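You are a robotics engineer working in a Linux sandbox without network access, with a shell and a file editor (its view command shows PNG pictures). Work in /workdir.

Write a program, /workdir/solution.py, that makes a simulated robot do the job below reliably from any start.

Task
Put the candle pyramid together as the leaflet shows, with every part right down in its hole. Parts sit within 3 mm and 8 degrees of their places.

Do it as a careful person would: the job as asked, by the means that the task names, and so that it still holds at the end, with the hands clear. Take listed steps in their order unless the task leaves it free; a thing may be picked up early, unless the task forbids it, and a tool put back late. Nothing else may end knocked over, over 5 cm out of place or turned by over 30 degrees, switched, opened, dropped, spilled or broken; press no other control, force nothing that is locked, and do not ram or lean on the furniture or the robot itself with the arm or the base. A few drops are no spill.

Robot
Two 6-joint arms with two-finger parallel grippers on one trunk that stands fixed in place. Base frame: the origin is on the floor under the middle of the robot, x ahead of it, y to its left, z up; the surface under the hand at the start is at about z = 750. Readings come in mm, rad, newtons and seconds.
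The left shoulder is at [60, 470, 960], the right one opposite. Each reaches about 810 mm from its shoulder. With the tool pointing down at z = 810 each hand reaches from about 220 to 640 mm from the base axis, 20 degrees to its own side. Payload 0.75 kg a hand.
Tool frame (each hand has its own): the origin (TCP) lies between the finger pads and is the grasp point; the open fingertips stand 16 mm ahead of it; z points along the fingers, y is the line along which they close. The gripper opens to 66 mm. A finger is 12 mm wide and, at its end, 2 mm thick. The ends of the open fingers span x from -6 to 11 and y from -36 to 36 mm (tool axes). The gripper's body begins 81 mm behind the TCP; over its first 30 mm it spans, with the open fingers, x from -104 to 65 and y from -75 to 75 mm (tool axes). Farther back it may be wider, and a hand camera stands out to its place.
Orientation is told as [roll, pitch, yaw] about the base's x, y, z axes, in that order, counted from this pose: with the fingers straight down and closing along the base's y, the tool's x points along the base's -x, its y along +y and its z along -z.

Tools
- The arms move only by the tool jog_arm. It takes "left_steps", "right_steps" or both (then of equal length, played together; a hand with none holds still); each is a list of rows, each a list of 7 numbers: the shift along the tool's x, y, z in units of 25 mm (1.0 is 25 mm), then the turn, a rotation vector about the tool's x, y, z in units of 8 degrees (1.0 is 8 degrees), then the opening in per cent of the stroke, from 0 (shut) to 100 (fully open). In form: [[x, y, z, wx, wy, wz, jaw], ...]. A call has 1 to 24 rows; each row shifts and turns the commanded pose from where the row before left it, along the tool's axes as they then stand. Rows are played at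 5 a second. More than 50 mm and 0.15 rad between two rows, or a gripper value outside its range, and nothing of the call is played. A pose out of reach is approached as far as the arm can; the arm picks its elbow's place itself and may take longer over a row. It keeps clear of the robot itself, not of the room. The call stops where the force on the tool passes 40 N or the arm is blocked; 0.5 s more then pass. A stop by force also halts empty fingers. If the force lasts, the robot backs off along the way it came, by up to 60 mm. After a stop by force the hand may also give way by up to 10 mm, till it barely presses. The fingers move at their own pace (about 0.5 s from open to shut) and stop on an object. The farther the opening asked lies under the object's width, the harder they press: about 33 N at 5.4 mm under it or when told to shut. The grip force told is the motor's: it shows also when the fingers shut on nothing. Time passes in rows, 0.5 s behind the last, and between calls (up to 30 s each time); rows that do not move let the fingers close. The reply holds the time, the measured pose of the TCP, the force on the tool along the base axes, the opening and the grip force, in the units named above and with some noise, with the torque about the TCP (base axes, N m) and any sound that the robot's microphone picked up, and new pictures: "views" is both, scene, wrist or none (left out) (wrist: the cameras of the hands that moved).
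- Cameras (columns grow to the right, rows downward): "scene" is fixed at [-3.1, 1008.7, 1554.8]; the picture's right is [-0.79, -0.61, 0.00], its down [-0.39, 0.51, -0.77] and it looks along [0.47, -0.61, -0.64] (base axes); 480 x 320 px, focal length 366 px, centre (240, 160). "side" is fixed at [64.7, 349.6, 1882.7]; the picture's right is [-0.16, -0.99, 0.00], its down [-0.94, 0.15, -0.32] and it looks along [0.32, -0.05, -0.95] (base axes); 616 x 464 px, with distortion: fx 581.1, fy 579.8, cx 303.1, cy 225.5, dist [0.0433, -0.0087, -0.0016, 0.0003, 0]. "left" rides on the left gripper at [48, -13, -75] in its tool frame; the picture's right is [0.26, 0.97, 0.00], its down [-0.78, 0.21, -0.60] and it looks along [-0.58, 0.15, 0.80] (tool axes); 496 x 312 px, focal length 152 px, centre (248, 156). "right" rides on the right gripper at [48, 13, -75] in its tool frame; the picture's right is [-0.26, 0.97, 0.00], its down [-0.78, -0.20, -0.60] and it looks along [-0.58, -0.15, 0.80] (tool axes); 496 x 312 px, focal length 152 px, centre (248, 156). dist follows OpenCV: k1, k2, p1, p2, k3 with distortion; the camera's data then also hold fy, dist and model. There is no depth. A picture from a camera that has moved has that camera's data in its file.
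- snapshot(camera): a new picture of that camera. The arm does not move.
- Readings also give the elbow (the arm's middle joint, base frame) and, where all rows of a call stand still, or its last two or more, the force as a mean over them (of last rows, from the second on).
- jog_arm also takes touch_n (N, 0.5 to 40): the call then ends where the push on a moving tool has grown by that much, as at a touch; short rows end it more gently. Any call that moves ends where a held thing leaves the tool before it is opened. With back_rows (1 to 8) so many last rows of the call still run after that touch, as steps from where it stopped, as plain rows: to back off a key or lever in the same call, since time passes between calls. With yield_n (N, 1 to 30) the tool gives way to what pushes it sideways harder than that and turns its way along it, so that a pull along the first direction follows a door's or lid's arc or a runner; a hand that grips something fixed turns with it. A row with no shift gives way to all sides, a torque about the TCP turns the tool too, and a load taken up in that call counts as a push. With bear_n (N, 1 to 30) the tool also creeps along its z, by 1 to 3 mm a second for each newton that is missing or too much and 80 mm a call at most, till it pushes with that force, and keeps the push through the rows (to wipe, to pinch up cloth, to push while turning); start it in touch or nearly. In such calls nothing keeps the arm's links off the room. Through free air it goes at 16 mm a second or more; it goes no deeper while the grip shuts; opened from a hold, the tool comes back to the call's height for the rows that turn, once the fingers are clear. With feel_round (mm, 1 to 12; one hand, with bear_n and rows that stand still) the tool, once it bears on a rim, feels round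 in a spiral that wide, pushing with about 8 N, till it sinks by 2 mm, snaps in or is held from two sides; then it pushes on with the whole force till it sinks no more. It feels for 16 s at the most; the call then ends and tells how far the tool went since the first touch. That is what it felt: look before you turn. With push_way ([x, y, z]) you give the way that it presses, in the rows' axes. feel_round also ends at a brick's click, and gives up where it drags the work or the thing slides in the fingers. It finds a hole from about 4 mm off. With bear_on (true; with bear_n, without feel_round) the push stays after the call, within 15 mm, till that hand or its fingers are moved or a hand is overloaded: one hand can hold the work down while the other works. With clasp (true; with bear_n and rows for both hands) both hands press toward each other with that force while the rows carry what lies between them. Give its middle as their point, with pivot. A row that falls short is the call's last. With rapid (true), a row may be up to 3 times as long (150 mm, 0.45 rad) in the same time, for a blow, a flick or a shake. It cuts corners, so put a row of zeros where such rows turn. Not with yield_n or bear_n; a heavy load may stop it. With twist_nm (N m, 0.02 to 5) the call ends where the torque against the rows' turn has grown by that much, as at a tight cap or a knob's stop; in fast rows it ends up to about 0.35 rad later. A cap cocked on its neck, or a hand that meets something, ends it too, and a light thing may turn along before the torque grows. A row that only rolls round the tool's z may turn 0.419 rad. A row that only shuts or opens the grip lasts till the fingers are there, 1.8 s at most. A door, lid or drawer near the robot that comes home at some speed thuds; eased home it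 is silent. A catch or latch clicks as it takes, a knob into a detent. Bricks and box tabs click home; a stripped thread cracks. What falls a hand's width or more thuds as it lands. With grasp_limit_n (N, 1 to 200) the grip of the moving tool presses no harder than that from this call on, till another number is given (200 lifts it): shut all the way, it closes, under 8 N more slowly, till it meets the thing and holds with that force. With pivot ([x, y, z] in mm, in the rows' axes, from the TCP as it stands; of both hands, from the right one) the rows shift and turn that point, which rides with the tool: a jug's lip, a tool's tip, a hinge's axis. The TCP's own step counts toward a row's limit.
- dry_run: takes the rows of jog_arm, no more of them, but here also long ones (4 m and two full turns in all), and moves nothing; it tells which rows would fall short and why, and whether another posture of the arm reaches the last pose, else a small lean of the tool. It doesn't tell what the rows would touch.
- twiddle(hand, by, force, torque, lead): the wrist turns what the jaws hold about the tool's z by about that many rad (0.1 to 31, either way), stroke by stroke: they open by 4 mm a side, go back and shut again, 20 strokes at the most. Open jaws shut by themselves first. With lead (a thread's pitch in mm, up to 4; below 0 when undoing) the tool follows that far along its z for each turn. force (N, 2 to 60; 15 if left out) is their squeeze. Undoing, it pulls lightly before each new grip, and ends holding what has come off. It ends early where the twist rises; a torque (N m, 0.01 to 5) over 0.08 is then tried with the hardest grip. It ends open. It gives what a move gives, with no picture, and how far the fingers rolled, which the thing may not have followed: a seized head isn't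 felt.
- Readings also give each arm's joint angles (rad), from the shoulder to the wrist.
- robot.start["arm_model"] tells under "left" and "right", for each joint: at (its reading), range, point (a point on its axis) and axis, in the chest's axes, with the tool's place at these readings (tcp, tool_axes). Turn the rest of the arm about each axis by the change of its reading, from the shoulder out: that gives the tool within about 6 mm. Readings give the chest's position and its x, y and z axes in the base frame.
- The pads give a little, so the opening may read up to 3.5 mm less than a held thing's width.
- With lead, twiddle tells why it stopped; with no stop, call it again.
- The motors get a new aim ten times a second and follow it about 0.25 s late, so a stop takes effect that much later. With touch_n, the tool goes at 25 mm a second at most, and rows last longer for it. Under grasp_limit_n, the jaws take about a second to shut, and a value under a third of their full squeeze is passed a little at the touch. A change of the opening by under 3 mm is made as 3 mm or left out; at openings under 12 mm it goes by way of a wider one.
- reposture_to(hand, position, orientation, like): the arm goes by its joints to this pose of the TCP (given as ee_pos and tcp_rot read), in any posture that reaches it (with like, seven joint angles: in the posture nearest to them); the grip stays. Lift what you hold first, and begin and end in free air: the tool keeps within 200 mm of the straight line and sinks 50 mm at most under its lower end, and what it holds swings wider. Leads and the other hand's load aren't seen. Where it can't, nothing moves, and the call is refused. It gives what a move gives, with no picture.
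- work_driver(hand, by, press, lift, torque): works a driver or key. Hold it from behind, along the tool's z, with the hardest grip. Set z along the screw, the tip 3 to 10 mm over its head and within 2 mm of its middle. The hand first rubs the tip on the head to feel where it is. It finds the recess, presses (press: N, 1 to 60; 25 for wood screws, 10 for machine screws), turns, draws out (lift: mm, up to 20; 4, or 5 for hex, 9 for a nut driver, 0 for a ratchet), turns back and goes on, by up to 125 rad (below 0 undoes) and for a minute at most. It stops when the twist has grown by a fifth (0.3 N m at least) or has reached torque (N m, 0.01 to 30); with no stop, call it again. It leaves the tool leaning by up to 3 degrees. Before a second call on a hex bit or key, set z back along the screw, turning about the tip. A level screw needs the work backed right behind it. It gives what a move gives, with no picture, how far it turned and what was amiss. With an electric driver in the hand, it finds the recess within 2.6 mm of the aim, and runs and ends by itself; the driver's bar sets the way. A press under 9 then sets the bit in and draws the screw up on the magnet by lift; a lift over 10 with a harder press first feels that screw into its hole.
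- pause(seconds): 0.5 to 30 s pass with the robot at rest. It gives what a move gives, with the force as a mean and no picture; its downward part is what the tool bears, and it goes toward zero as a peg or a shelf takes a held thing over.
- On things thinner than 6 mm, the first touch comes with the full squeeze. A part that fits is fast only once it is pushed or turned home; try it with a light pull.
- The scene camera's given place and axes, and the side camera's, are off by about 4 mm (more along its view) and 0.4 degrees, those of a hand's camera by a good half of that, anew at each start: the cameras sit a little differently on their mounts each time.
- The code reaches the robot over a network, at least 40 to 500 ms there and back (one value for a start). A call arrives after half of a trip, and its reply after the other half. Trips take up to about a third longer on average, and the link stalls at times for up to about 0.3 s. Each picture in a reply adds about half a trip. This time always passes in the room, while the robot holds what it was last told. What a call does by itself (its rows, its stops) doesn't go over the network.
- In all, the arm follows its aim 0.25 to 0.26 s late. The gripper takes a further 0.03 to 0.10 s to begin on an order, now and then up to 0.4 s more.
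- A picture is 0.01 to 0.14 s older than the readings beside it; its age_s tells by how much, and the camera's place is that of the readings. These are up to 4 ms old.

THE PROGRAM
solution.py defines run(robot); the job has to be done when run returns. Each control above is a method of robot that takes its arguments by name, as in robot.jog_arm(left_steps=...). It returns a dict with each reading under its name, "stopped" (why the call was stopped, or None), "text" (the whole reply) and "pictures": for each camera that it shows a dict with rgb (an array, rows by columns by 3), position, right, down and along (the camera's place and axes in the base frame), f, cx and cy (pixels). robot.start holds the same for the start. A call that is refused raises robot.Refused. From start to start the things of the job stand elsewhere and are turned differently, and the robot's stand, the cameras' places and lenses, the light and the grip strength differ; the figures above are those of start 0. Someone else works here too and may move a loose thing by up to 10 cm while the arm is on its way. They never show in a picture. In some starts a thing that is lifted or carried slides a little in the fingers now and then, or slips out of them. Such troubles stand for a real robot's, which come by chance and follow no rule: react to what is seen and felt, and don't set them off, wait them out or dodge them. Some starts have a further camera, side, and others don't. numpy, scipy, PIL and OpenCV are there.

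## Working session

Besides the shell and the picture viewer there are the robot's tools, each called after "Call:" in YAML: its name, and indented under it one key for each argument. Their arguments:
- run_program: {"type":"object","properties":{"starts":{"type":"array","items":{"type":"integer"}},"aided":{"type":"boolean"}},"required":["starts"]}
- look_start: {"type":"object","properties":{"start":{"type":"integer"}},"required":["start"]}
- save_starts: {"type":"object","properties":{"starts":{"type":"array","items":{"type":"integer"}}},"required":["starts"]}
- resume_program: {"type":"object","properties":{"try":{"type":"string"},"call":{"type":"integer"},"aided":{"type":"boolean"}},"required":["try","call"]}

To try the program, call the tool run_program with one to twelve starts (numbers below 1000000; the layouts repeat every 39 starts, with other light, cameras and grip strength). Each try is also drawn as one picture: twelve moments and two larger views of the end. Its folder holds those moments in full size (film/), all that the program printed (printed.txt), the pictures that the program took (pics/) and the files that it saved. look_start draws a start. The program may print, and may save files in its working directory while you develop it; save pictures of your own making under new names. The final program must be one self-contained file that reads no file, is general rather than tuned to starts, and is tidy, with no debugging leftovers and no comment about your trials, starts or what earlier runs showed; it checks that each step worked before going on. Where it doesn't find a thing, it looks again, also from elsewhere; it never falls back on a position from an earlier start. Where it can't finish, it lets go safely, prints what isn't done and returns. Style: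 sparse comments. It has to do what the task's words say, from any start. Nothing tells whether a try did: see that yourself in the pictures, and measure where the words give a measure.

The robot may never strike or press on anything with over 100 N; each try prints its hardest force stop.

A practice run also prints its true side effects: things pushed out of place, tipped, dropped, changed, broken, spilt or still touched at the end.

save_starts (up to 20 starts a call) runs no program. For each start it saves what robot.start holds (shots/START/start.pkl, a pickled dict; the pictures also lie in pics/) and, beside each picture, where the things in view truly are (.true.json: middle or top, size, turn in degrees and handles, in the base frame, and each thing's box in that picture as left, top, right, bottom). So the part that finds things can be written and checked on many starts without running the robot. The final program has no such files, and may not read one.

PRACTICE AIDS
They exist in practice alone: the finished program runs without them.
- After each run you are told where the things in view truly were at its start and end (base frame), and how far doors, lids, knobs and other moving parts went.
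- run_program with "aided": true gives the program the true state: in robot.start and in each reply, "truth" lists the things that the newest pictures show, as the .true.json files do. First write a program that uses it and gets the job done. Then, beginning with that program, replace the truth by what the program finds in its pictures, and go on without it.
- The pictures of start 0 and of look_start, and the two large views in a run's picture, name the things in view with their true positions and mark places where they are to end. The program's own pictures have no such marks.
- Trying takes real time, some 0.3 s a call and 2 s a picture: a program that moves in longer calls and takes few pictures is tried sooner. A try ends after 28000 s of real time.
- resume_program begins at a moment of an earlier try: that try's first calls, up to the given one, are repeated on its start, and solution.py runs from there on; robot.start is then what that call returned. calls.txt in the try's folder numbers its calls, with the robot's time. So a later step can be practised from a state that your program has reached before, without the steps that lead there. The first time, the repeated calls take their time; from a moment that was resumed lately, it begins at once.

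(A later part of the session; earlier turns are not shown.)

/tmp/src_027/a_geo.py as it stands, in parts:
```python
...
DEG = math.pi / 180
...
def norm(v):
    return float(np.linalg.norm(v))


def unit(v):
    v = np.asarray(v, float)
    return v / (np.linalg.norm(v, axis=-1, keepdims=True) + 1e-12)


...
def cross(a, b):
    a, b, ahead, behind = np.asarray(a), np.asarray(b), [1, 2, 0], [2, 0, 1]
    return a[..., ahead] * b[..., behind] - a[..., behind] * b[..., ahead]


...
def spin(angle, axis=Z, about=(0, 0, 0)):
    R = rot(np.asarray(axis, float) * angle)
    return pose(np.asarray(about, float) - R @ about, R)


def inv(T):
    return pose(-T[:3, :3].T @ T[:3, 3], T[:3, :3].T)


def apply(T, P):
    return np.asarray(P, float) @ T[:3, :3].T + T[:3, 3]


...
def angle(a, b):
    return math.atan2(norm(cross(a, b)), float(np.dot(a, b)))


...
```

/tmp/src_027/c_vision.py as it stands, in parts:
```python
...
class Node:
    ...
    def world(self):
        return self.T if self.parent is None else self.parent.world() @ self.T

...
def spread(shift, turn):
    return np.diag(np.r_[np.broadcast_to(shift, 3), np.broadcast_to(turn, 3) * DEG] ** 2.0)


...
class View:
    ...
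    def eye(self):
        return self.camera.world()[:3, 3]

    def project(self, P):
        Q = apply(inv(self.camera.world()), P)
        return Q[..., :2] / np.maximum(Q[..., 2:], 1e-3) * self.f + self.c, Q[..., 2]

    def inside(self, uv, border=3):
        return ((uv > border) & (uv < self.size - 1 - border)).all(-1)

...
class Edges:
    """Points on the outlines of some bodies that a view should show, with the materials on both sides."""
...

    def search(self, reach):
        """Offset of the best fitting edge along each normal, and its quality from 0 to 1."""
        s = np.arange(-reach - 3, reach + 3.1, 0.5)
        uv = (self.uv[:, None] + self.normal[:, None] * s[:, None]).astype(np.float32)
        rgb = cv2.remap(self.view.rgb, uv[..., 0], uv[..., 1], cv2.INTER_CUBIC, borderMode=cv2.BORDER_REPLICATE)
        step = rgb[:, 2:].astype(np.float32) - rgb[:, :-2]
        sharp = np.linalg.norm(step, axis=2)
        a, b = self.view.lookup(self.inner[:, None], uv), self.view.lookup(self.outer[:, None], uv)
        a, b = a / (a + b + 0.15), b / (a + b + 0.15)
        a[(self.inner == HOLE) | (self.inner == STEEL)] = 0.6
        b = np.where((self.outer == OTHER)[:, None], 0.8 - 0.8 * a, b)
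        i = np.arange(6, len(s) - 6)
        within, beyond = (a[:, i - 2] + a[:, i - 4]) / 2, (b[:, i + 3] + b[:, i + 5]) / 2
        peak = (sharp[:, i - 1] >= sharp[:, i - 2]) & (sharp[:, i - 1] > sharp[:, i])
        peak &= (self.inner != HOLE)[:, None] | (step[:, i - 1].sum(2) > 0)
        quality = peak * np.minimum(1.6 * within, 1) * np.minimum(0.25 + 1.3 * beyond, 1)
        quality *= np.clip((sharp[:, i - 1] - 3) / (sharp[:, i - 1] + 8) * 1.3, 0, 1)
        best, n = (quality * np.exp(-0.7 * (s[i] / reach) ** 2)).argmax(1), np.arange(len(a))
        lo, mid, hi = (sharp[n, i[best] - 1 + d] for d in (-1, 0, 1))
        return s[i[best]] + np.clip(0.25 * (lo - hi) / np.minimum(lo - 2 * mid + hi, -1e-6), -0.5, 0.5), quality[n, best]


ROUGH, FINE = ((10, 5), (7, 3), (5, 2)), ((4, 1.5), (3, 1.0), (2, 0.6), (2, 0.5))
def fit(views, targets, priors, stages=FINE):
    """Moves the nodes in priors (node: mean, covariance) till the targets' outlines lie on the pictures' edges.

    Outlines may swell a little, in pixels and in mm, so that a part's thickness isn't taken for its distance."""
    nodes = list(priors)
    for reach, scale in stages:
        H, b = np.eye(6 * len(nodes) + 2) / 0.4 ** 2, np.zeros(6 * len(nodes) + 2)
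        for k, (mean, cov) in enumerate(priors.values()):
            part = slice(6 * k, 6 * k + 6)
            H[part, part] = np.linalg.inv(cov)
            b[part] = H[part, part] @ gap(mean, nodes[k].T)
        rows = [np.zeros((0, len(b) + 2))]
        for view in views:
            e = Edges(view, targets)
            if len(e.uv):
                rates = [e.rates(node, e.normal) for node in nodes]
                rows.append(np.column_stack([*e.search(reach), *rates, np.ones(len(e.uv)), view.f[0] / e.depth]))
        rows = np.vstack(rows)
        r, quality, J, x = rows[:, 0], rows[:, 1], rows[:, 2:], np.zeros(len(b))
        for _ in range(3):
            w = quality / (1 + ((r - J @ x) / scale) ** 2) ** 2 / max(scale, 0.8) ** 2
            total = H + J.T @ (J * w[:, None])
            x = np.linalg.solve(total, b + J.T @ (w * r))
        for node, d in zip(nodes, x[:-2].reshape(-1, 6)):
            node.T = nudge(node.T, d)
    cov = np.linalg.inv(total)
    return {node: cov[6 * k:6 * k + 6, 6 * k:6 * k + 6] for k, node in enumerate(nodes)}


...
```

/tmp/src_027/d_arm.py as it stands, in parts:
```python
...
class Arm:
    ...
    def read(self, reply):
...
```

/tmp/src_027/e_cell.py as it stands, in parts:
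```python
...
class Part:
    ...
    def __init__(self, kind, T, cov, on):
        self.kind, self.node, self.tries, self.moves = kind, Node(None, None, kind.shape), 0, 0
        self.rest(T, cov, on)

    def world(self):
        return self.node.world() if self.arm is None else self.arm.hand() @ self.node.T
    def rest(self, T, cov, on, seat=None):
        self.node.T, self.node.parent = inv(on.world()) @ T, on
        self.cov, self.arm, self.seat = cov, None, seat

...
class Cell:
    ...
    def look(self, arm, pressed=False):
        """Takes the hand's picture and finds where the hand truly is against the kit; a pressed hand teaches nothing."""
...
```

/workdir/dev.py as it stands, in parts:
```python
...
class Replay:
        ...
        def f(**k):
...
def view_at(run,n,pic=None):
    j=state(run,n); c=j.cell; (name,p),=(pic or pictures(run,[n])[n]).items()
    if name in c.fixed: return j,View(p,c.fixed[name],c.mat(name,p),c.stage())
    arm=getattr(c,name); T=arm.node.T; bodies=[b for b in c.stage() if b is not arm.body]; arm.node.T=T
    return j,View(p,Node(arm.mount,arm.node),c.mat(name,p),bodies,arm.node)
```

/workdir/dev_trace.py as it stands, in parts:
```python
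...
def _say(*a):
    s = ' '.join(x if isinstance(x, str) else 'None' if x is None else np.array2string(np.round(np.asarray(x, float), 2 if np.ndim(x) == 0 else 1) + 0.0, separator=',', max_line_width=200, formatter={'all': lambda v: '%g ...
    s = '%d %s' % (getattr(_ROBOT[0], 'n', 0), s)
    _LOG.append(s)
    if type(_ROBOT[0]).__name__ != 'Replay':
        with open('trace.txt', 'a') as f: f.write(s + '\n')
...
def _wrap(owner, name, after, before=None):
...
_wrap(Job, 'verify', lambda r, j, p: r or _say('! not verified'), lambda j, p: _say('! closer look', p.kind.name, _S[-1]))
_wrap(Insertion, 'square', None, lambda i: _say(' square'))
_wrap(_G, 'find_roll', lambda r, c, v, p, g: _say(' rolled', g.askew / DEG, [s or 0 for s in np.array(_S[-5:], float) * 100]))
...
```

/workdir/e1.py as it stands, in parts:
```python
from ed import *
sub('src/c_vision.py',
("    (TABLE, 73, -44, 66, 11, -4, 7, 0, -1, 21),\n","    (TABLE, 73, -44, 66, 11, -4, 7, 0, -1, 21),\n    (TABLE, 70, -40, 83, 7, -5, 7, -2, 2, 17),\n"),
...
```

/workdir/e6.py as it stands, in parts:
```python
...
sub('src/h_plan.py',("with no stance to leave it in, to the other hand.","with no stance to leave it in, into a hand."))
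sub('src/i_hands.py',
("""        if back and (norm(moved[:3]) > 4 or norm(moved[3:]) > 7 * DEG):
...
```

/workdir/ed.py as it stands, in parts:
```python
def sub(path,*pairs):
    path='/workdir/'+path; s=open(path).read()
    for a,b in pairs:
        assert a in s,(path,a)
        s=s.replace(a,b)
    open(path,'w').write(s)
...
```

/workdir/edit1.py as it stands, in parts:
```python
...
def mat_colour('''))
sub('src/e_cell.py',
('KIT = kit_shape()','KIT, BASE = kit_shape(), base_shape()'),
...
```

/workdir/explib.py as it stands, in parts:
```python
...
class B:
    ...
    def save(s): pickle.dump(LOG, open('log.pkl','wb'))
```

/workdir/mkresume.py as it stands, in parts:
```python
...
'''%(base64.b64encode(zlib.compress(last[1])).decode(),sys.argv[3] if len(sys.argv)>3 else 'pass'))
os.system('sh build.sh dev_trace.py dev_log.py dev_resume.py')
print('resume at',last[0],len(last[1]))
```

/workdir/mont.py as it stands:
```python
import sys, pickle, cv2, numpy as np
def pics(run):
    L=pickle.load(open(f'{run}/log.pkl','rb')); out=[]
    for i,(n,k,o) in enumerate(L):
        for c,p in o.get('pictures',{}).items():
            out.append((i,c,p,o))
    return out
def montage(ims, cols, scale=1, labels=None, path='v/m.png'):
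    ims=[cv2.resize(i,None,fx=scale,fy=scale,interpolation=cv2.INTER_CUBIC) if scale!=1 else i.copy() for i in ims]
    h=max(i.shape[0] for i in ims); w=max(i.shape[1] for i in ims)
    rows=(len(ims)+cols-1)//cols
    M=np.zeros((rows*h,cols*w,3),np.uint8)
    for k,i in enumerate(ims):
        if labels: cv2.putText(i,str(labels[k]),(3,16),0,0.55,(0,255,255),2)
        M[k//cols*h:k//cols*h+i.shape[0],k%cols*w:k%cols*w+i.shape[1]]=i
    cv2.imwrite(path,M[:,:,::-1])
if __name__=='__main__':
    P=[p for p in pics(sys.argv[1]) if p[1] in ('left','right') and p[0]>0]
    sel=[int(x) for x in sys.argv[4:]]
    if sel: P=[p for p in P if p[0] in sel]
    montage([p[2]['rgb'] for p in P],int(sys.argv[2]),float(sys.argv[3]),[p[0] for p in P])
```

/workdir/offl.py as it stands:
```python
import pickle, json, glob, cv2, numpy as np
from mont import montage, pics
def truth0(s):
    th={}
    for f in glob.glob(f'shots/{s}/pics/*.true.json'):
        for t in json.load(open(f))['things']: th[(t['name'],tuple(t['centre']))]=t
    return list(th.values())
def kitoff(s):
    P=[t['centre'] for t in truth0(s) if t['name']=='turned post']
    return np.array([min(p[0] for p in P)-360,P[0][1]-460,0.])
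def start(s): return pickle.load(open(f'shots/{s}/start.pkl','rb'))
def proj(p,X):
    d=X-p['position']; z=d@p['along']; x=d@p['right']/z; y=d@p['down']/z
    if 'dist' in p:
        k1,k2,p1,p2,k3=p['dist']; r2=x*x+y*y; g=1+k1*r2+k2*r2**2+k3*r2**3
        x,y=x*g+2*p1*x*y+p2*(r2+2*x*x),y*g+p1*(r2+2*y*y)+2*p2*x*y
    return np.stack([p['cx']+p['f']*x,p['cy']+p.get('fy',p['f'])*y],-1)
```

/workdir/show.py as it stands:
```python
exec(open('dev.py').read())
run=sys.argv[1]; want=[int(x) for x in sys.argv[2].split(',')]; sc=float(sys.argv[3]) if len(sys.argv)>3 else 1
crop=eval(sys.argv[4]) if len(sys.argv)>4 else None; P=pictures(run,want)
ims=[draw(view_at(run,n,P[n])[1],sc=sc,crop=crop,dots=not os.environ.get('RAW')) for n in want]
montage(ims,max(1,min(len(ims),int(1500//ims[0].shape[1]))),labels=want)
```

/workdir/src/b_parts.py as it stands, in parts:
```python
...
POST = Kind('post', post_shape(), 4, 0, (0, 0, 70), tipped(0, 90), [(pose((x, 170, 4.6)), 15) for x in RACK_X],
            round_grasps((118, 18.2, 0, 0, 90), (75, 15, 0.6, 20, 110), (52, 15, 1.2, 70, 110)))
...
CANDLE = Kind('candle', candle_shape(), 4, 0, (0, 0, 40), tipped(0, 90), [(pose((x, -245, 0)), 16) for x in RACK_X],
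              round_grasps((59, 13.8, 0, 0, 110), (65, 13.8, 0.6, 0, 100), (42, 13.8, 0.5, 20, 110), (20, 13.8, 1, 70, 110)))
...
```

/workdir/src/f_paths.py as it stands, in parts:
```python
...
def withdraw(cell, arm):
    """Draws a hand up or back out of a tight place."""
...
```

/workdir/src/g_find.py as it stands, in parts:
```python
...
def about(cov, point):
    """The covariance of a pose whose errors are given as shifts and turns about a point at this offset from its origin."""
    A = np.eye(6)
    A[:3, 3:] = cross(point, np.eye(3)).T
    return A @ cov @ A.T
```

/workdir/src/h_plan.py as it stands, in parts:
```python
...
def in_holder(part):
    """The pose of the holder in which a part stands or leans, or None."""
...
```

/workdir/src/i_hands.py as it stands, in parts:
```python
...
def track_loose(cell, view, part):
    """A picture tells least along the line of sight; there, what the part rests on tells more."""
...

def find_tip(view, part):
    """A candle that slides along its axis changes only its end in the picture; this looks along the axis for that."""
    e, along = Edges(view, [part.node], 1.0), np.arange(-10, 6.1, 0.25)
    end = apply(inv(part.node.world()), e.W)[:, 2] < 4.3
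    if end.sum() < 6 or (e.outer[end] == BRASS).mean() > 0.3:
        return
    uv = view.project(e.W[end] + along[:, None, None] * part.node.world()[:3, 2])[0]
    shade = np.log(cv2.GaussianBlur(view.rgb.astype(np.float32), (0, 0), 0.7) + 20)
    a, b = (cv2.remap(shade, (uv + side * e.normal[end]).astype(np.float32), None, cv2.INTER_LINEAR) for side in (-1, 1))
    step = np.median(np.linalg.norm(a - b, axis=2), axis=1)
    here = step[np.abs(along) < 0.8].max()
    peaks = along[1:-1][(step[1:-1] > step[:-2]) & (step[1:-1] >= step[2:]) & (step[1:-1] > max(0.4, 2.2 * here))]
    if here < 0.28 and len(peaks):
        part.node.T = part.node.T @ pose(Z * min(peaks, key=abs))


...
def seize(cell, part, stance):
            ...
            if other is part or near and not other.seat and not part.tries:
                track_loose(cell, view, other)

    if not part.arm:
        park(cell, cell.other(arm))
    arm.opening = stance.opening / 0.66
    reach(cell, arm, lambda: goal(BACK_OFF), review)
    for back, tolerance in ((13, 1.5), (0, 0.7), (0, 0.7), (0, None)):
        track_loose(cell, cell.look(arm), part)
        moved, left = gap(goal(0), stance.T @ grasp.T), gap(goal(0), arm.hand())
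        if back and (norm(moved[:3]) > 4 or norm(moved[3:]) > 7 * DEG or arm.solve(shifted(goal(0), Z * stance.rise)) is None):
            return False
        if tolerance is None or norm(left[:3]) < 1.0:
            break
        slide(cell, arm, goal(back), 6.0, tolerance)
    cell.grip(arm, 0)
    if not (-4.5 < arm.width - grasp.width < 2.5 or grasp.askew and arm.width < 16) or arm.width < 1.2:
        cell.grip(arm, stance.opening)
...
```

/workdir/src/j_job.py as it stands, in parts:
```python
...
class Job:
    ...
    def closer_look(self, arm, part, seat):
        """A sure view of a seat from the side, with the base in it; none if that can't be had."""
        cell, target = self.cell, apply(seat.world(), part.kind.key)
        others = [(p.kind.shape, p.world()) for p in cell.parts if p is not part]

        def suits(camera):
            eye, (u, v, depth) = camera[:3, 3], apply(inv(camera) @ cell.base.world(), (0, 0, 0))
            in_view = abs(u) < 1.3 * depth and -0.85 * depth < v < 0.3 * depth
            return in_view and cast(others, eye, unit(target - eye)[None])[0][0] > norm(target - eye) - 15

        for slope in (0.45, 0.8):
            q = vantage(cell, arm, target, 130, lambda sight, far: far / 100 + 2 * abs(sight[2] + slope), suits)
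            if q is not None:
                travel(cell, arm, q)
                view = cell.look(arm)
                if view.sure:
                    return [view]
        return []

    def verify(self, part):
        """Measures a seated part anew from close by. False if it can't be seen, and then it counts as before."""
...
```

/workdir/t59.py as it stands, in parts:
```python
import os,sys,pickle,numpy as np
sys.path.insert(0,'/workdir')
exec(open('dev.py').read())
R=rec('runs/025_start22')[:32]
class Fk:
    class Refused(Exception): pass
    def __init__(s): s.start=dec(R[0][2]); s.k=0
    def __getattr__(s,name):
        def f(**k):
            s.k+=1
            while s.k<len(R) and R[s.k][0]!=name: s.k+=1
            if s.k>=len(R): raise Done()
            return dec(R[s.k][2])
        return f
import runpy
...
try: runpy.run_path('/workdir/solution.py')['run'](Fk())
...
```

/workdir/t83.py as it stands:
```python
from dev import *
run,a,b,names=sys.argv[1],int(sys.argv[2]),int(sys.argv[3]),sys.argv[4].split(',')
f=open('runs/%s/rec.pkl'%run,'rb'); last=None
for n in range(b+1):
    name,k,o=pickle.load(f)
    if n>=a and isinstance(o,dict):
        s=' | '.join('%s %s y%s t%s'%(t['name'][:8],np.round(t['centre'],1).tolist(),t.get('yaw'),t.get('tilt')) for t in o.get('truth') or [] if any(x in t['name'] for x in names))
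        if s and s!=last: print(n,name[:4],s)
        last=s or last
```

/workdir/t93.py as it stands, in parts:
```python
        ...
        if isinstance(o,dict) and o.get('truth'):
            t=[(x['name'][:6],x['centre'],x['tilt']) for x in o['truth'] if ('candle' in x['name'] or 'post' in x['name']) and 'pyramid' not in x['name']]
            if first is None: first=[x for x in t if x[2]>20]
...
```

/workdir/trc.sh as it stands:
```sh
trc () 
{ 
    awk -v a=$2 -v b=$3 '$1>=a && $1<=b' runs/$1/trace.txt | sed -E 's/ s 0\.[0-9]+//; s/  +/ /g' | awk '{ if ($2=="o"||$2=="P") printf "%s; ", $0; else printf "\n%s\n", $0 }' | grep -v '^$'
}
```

```bash
cd /workdir && . ./trc.sh; trc 027_start104 645 705 | cut -c1-260; python t83.py 027_start104 700 702 candle | cut -c1-300; RAW=1 python show.py 027_start104 "659,662,679" 3 "(150,0,330,170)" 2>&1 | tail -3; cp v/m.png v/m1.png; python show.py 027_start104 "659,662,679" 3 "(150,0,330,170)" 2>&1 | tail -3; python - <<'E'
from PIL import Image
a,b=Image.open('/workdir/v/m1.png'),Image.open('/workdir/v/m.png'); c=Image.new('RGB',(a.width,a.height*2)); c.paste(a,(0,0)); c.paste(b,(0,a.height)); c.save('/workdir/v/m.png')
E
```

```text
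650 == dragged [461.7,205.2] -0.33
650 == take candle r [-143,-296,7] tilt 90 g [-3,66] 70 tool 20 c 2.4 t 989 wall 1584 145 base [-0.2,-1.1]
675 taken w 12.7 [0.1,-0.3,0.5,-0.3,1.9,0.9]
675 -- leave final [-83,-1,22] tool 70 c 2.1
679 ! unsure look 0
682 o [0,0.4,28.4] t 0.3; 685 o [-0.8,0.2,17.9] t 0.3; 694 o [-0.3,0.1,17.7] t 0.6; 696 P [-0.5,-0.7,8.5] t 0.4; 
698 sunk [-0.1,-0.6,1.3]
701 seated candle [0.2,-0.2,0] t 0.3
700 jog_ pyramid  [548.0, 195.0, 819.0] y-79.0 t0 | pyramid  [382.0, 195.0, 819.0] y-86.0 t180 | pyramid  [465.0, 112.0, 819.0] y-2.0 t0 | pyramid  [465.0, 278.0, 819.0] y-21.0 t0
```

View /workdir/v/m.png

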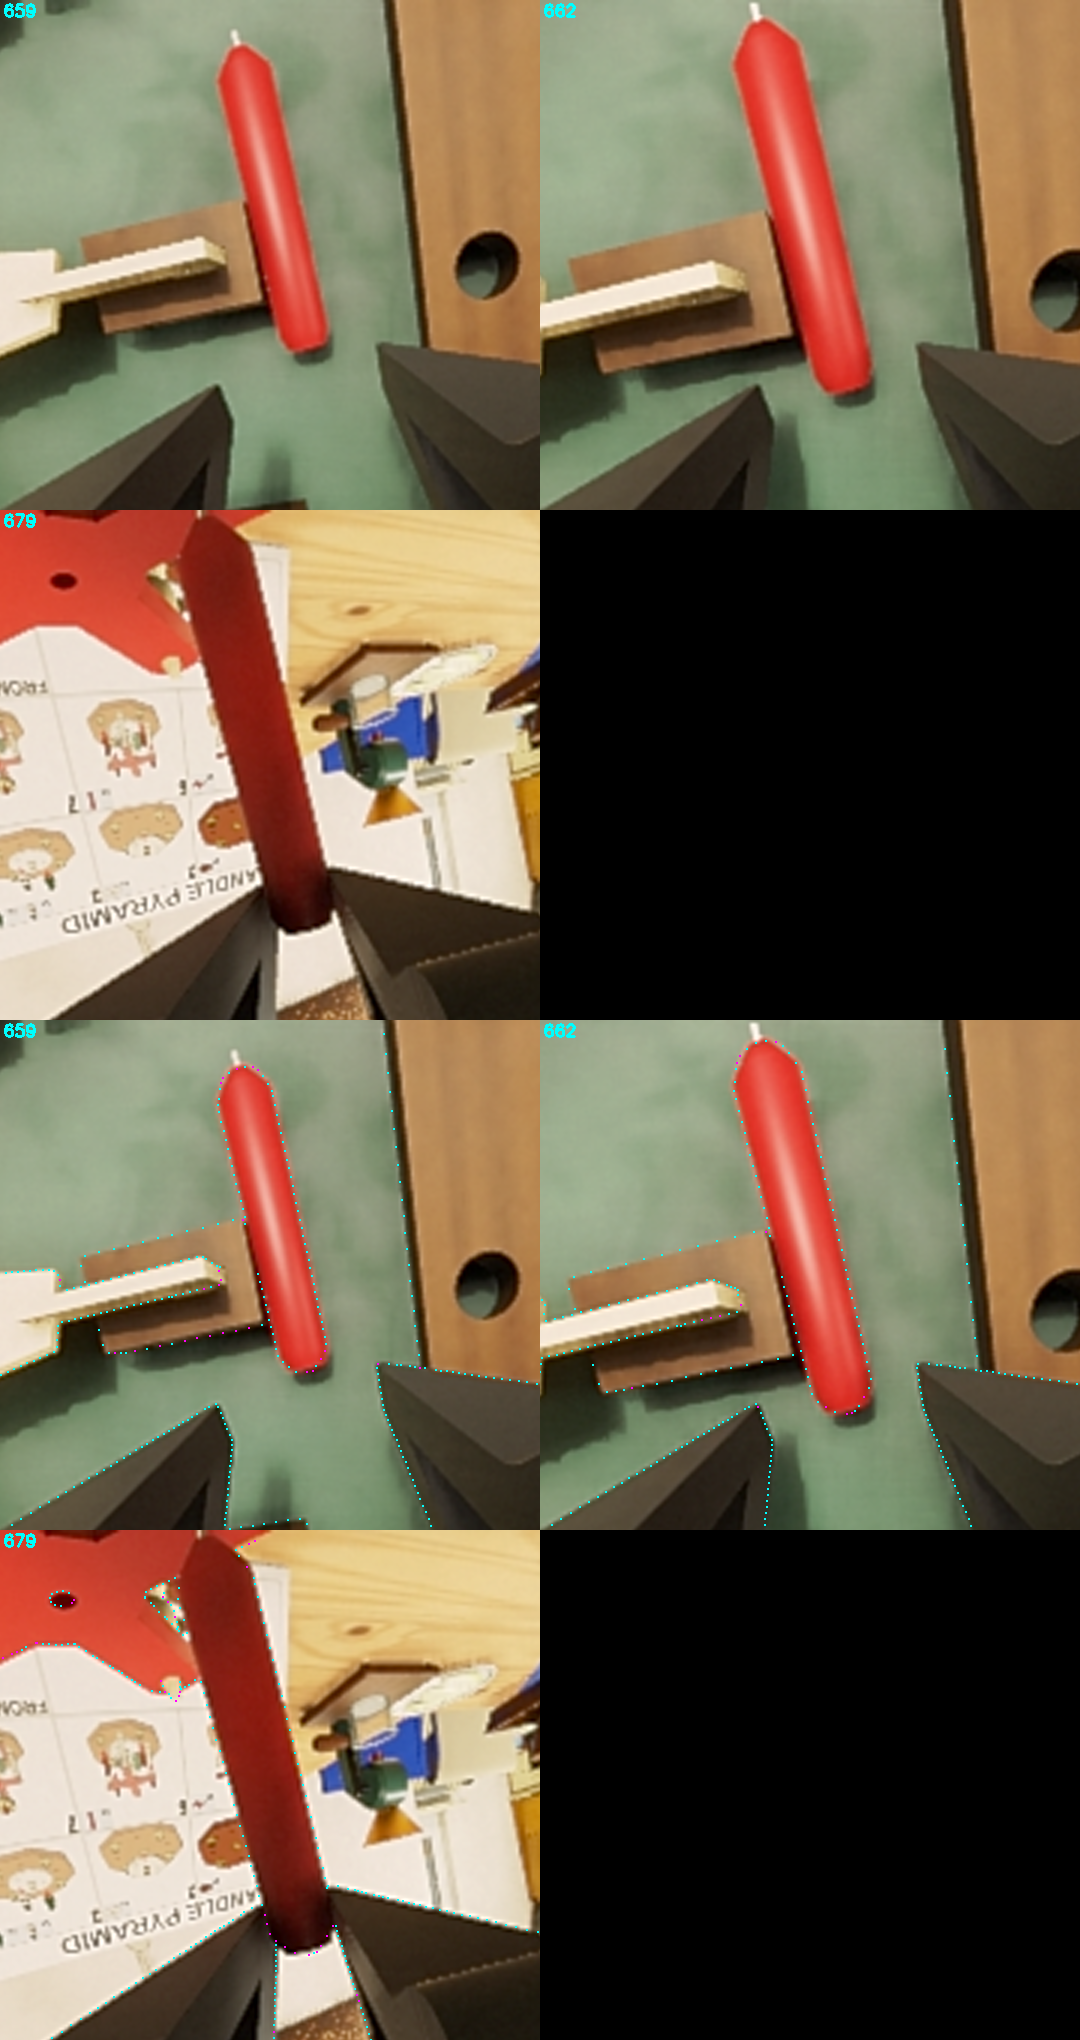

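```bash
cd /workdir && cat sm.py; sed -i "s/ and 'pyramid' not in x\['name'\]/ and 'base' not in x['name']/; s/x\['name'\]\[:6\]/x['name'][-6:]/" t93.py; python t93.py | grep -v "\[\] {}" | cut -c1-200
```

```text
import sys,re,glob
# sm.py run-prefix: one line a move
for d in sorted(glob.glob('runs/%s*'%sys.argv[1])):
    out=[]; cur=None
    try: L=open(d+'/trace.txt').read().split('\n')
    except OSError: continue
    for l in L:
        n,_,s=l.partition(' ')
        if s.startswith('== take'): w=s.split(); cur=[n,w[2][:4]+('R' if ' r [' in s else ''),0,0,'']; out.append(cur)
        elif s.startswith('==') or s.startswith('!'): out.append([n,'\n   '+n+' '+s[:150]+'\n  ']); 
        elif cur is None: pass
        elif s.startswith('-- leave relay'): cur[1]+='>'
        elif s.startswith(' o '): cur[2]+=1
        elif s.startswith(' P '): cur[3]+=1
        elif s.startswith(' STUCK'): cur[4]+='s'
    print(d[5:],re.sub(r'\n\s+\n','\n',' '.join(o[1] if len(o)==2 else '%s@%s:%d/%d%s'%(o[1],o[0],*o[2:]) for o in out)))
024_start22 [] {'d post': (537, 941, 405)} 3789
025_start26 [('candle', [416.0, -54.0, 769.0], 90)] {} 1326
027_start104 [('candle', [416.0, -54.0, 769.0], 90)] {'candle': (677, 1170, 494)} 1171
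027_start81 [] {'d post': (535, 815, 281)} 816
```

```bash
cd /workdir && cat > t94.py <<'E'
exec(open('dev.py').read())
from scipy.optimize import minimize
cases=[('027_start104',659,1),('027_start104',662,1),('027_start104',672,1),('027_start109',826,0),('027_start109',829,0),('027_start109',835,0),('027_start90',1025,0),('027_start90',1028,0)]
V=[]
for run,n,flip in cases:
    j,v=view_at(run,n); c=j.cell
    p=min((q for q in c.parts if q.kind is CANDLE and not q.seat and in_holder(q) is None),key=lambda q:norm(q.world()[:3,3]-v.eye()))
    if flip: p.node.T=p.node.T@spin(math.pi,X,(0,0,34.6))
    V.append((v,p))
    fit([v],[p.node],{p.node:(p.node.T,about(spread((1,1,.3),1),p.node.T[:3,2]*35))},ROUGH[2:]+FINE)
ims=[]
for v,p in V:
    T=p.node.world(); a=T[:3,2]; s=unit(cross(a,apply(T,(0,0,35))-v.eye()))
    zz,ss=np.mgrid[82:-8:-0.125,-11:11:0.125]
    uv=v.project(T[:3,3]+zz[...,None]*a+ss[...,None]*s)[0].astype(np.float32)
    im=cv2.remap(v.rgb,uv,None,cv2.INTER_CUBIC)
    for z in range(-5,81,5): im[int((82-z)*8),:(20 if z%10 else 40)]=255
    prof=[(5.1,0),(6.9,4),(6.9,65.2),(2.1,70.3)]
    for sg in (1,-1): cv2.polylines(im,[np.array([((11+sg*r)*8,(82-z)*8) for r,z in prof],np.int32)],False,(0,255,255),1)
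    ims.append(im); print(round(angle(a,apply(T,(0,0,70))-v.eye())/DEG),round(angle(a,apply(T,(0,0,0))-v.eye())/DEG))
cv2.imwrite('v/m.png',np.hstack(ims)[...,::-1])
E
python t94.py
```

```text
63 91
60 95
60 99
96 122
91 123
88 123
71 107
67 108
```

View /workdir/v/m.png

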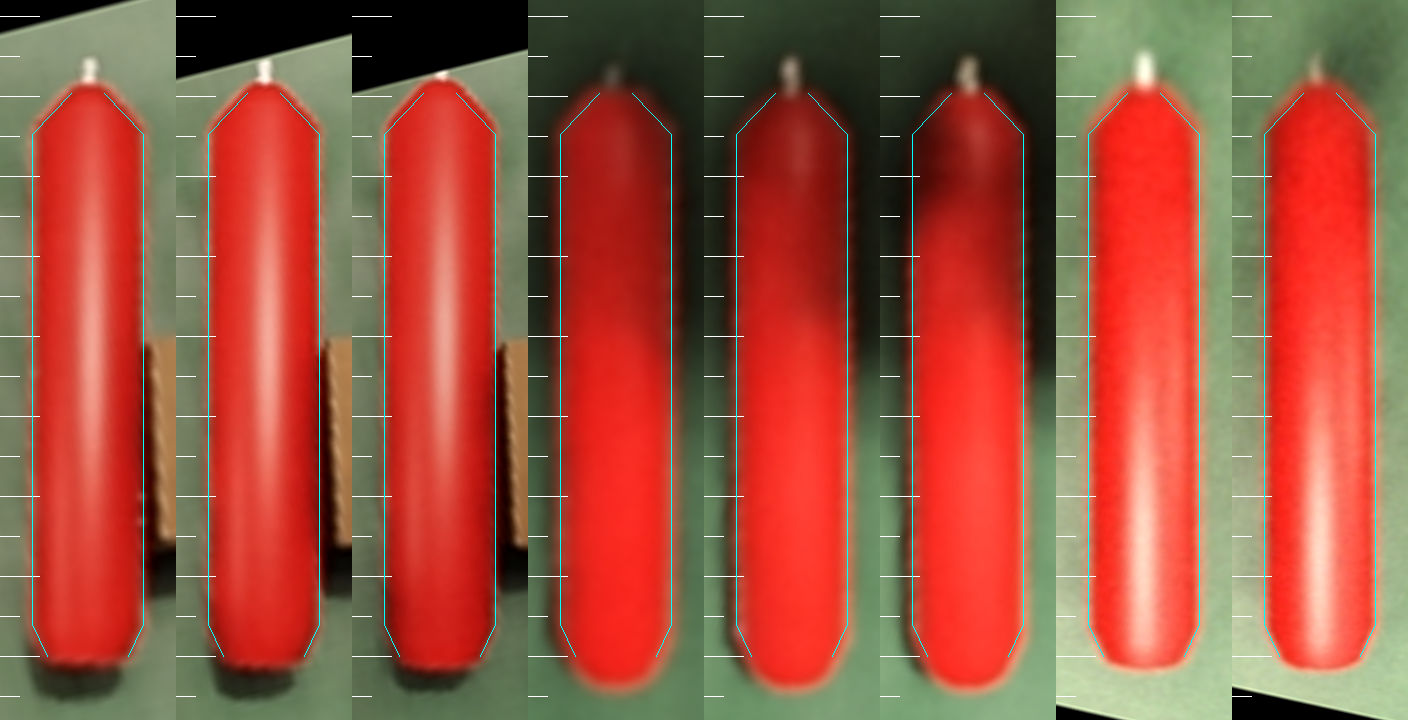

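```bash
cd /workdir && python - <<'E'
from ed import *
sub('src/c_vision.py',
("""    def search(self, reach):
""","""    def borne(self):
        \"\"\"How well the picture bears out each point, from 0 to 1.\"\"\"
        if not len(self.uv):
            return np.zeros(0)
        r, quality = self.search(2)
        return np.minimum(quality * 2.5, 1) / (1 + (r / 0.9) ** 4)

    def search(self, reach):
"""),
("""        if len(e.uv):
            r, quality = e.search(2)
            borne = (np.minimum(quality * 2.5, 1) / (1 + (r / 0.9) ** 4))[(e.inner == only) | (only is None)]
            good, count = good + borne.sum(), count + len(borne)
""","""        borne = e.borne()[(e.inner == only) | (only is None)]
        good, count = good + borne.sum(), count + len(borne)
"""))
sub('src/e_cell.py',("        self.rest(T, cov, on)\n\n    def world","        self.right_way_round = 2.5\n        self.rest(T, cov, on)\n\n    def world"))
sub('src/i_hands.py',
("""def find_tip(view, part):""","""def wick(view, T):
    \"\"\"How much a thin bright line stands out where a candle at this pose has its wick.\"\"\"
    aside = unit(cross(T[:3, 2], T[:3, 3] - view.eye()))
    along, across = np.mgrid[72:74.1:0.5, -4:4.1:0.5]
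    uv = view.project(T[:3, 3] + along[..., None] * T[:3, 2] + across[..., None] * aside)[0]
    if not view.inside(uv).all():
        return 0.0
    shade = np.log(cv2.remap(view.rgb, uv.astype(np.float32), None, cv2.INTER_LINEAR).min(2) + 20.0).mean(0)
    return max((shade[5:-5] - np.maximum(shade[:-10], shade[10:])).max(), 0)


def turned_round(view, part):
    \"\"\"Posts and candles are much alike at both ends. Adds up what the views tell, and turns the pose if need be.\"\"\"
    if part.kind not in (POST, CANDLE) or part.arm or in_holder(part) is not None:
        return False
    middle, start, found = 69.5 if part.kind is POST else 34.6, part.node.T, []
    for T in (start, start @ spin(math.pi, X, Z * middle)):
        part.node.T = T
        fit([view], [part.node], {part.node: (T, about(spread(0.7, 1), T[:3, 2] * middle))}, ROUGH[2:] + FINE)
        e = Edges(view, [part.node], 1.0)
        ends = np.abs(apply(inv(part.world()), e.W)[:, 2] - middle) > 0.8 * middle
        found.append((e.borne()[ends] - 0.5).sum() + (10 * wick(view, part.world()) if part.kind is CANDLE else 0))
    part.right_way_round += found[0] - found[1]
    if part.right_way_round < 0:
        part.right_way_round = 2.5 - part.right_way_round
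        return True
    part.node.T = start
    return False


def find_tip(view, part):"""),
("""        track_loose(cell, cell.look(arm), part)
        moved, left =""","""        view = cell.look(arm)
        track_loose(cell, view, part)
        if turned_round(view, part):
            withdraw(cell, arm)
            return False
        moved, left ="""))
sub('dev_trace.py',("_wrap(Insertion, 'square'","_wrap(_G, 'turned_round', lambda r, v, p: p.right_way_round != 2.5 and _say('! turned round' if r else ' way round', p.right_way_round))\n_wrap(Insertion, 'square'"))
E
cat > t95.py <<'E'
exec(open('dev.py').read())
for run,ns,kind in [('027_start104',(656,659,662,672,580,583,585,589,34,37,39),CANDLE),('027_start109',(823,826,829,835),CANDLE),('027_start90',(1019,1022,1025,1028),CANDLE),('027_start81',(327,330,332,515,518,520,530,563,566,568),POST)]:
  out=[]
  for n in ns:
    j,v=view_at(run,n); c=j.cell
    p=min((q for q in c.parts if q.kind is kind and not q.seat and in_holder(q) is None),key=lambda q:norm(q.world()[:3,3]-v.eye()))
    w=wick(v,p.world()),wick(v,p.world()@spin(math.pi,X,Z*34.6))
    p.right_way_round=100; turned_round(v,p); out.append('%d:%.1f(%.2f %.2f)'%(n,p.right_way_round-100,*w))
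  print(run,*out)
E
python t95.py
```

```text
027_start104 656:-5.1(0.00 0.00) 659:-10.6(0.00 0.20) 662:-6.4(0.00 0.00) 672:-4.1(0.00 0.00) 580:-6.0(0.00 0.65) 583:-5.0(0.01 0.66) 585:-4.4(0.04 0.69) 589:-4.7(0.00 0.80) 34:-0.9(0.00 0.00) 37:-1.4(0.00 0.00) 39:-2.7(0.00 0.00)
027_start109 823:15.5(1.20 0.00) 826:10.3(0.42 0.00) 829:18.6(0.97 0.00) 835:17.4(1.10 0.00)
027_start90 1019:8.7(0.50 0.00) 1022:4.4(0.48 0.00) 1025:12.6(0.58 0.01) 1028:7.1(0.16 0.00)
027_start81 327:16.3(0.02 0.16) 330:20.5(0.00 0.36) 332:30.3(0.01 0.24) 515:-6.9(0.06 0.12) 518:-2.0(0.02 0.00) 520:-2.0(0.00 0.00) 530:-4.9(0.03 0.00) 563:-2.7(0.00 0.01) 566:-3.2(0.00 0.00) 568:-5.2(0.00 0.00)
```

```bash
cd /workdir && ls src && wc -l src/*.py && cat build.sh && sh build.sh dev_trace.py dev_log.py && python -c "exec(open('solution.py').read())" && timeout 500 python t59.py | tail -20; ls runs | tail -5; df -h /workdir | tail -1
```

```text
a_geo.py
b_parts.py
c_vision.py
d_arm.py
e_cell.py
f_paths.py
g_find.py
h_plan.py
i_hands.py
j_job.py
   293 src/a_geo.py
   177 src/b_parts.py
   248 src/c_vision.py
   164 src/d_arm.py
   316 src/e_cell.py
   206 src/f_paths.py
   173 src/g_find.py
   306 src/h_plan.py
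   529 src/i_hands.py
   377 src/j_job.py
  2789 total
cat src/[a-z]_*.py "$@" > solution.py
total 6252
-rw-r--r-- 1 agent agent 6040728 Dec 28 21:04 rec.pkl
-rw-r--r-- 1 agent agent  355869 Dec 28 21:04 states.pkl
-rw-r--r-- 1 agent agent     124 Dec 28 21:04 trace.txt
29 == survey 19 seated 0
29 == take snow disc l [-170,-136,0] tilt 1 g [0,40] 0 tool 1 c 0.3 t 49 wall 15 19 base [0.1,0.1]

19 [524.53 288.36 762.  ]
029_start81
030_start81
031_start81
032_start93
033_start93
/dev/vda        252G   11G   71G  13% /
```

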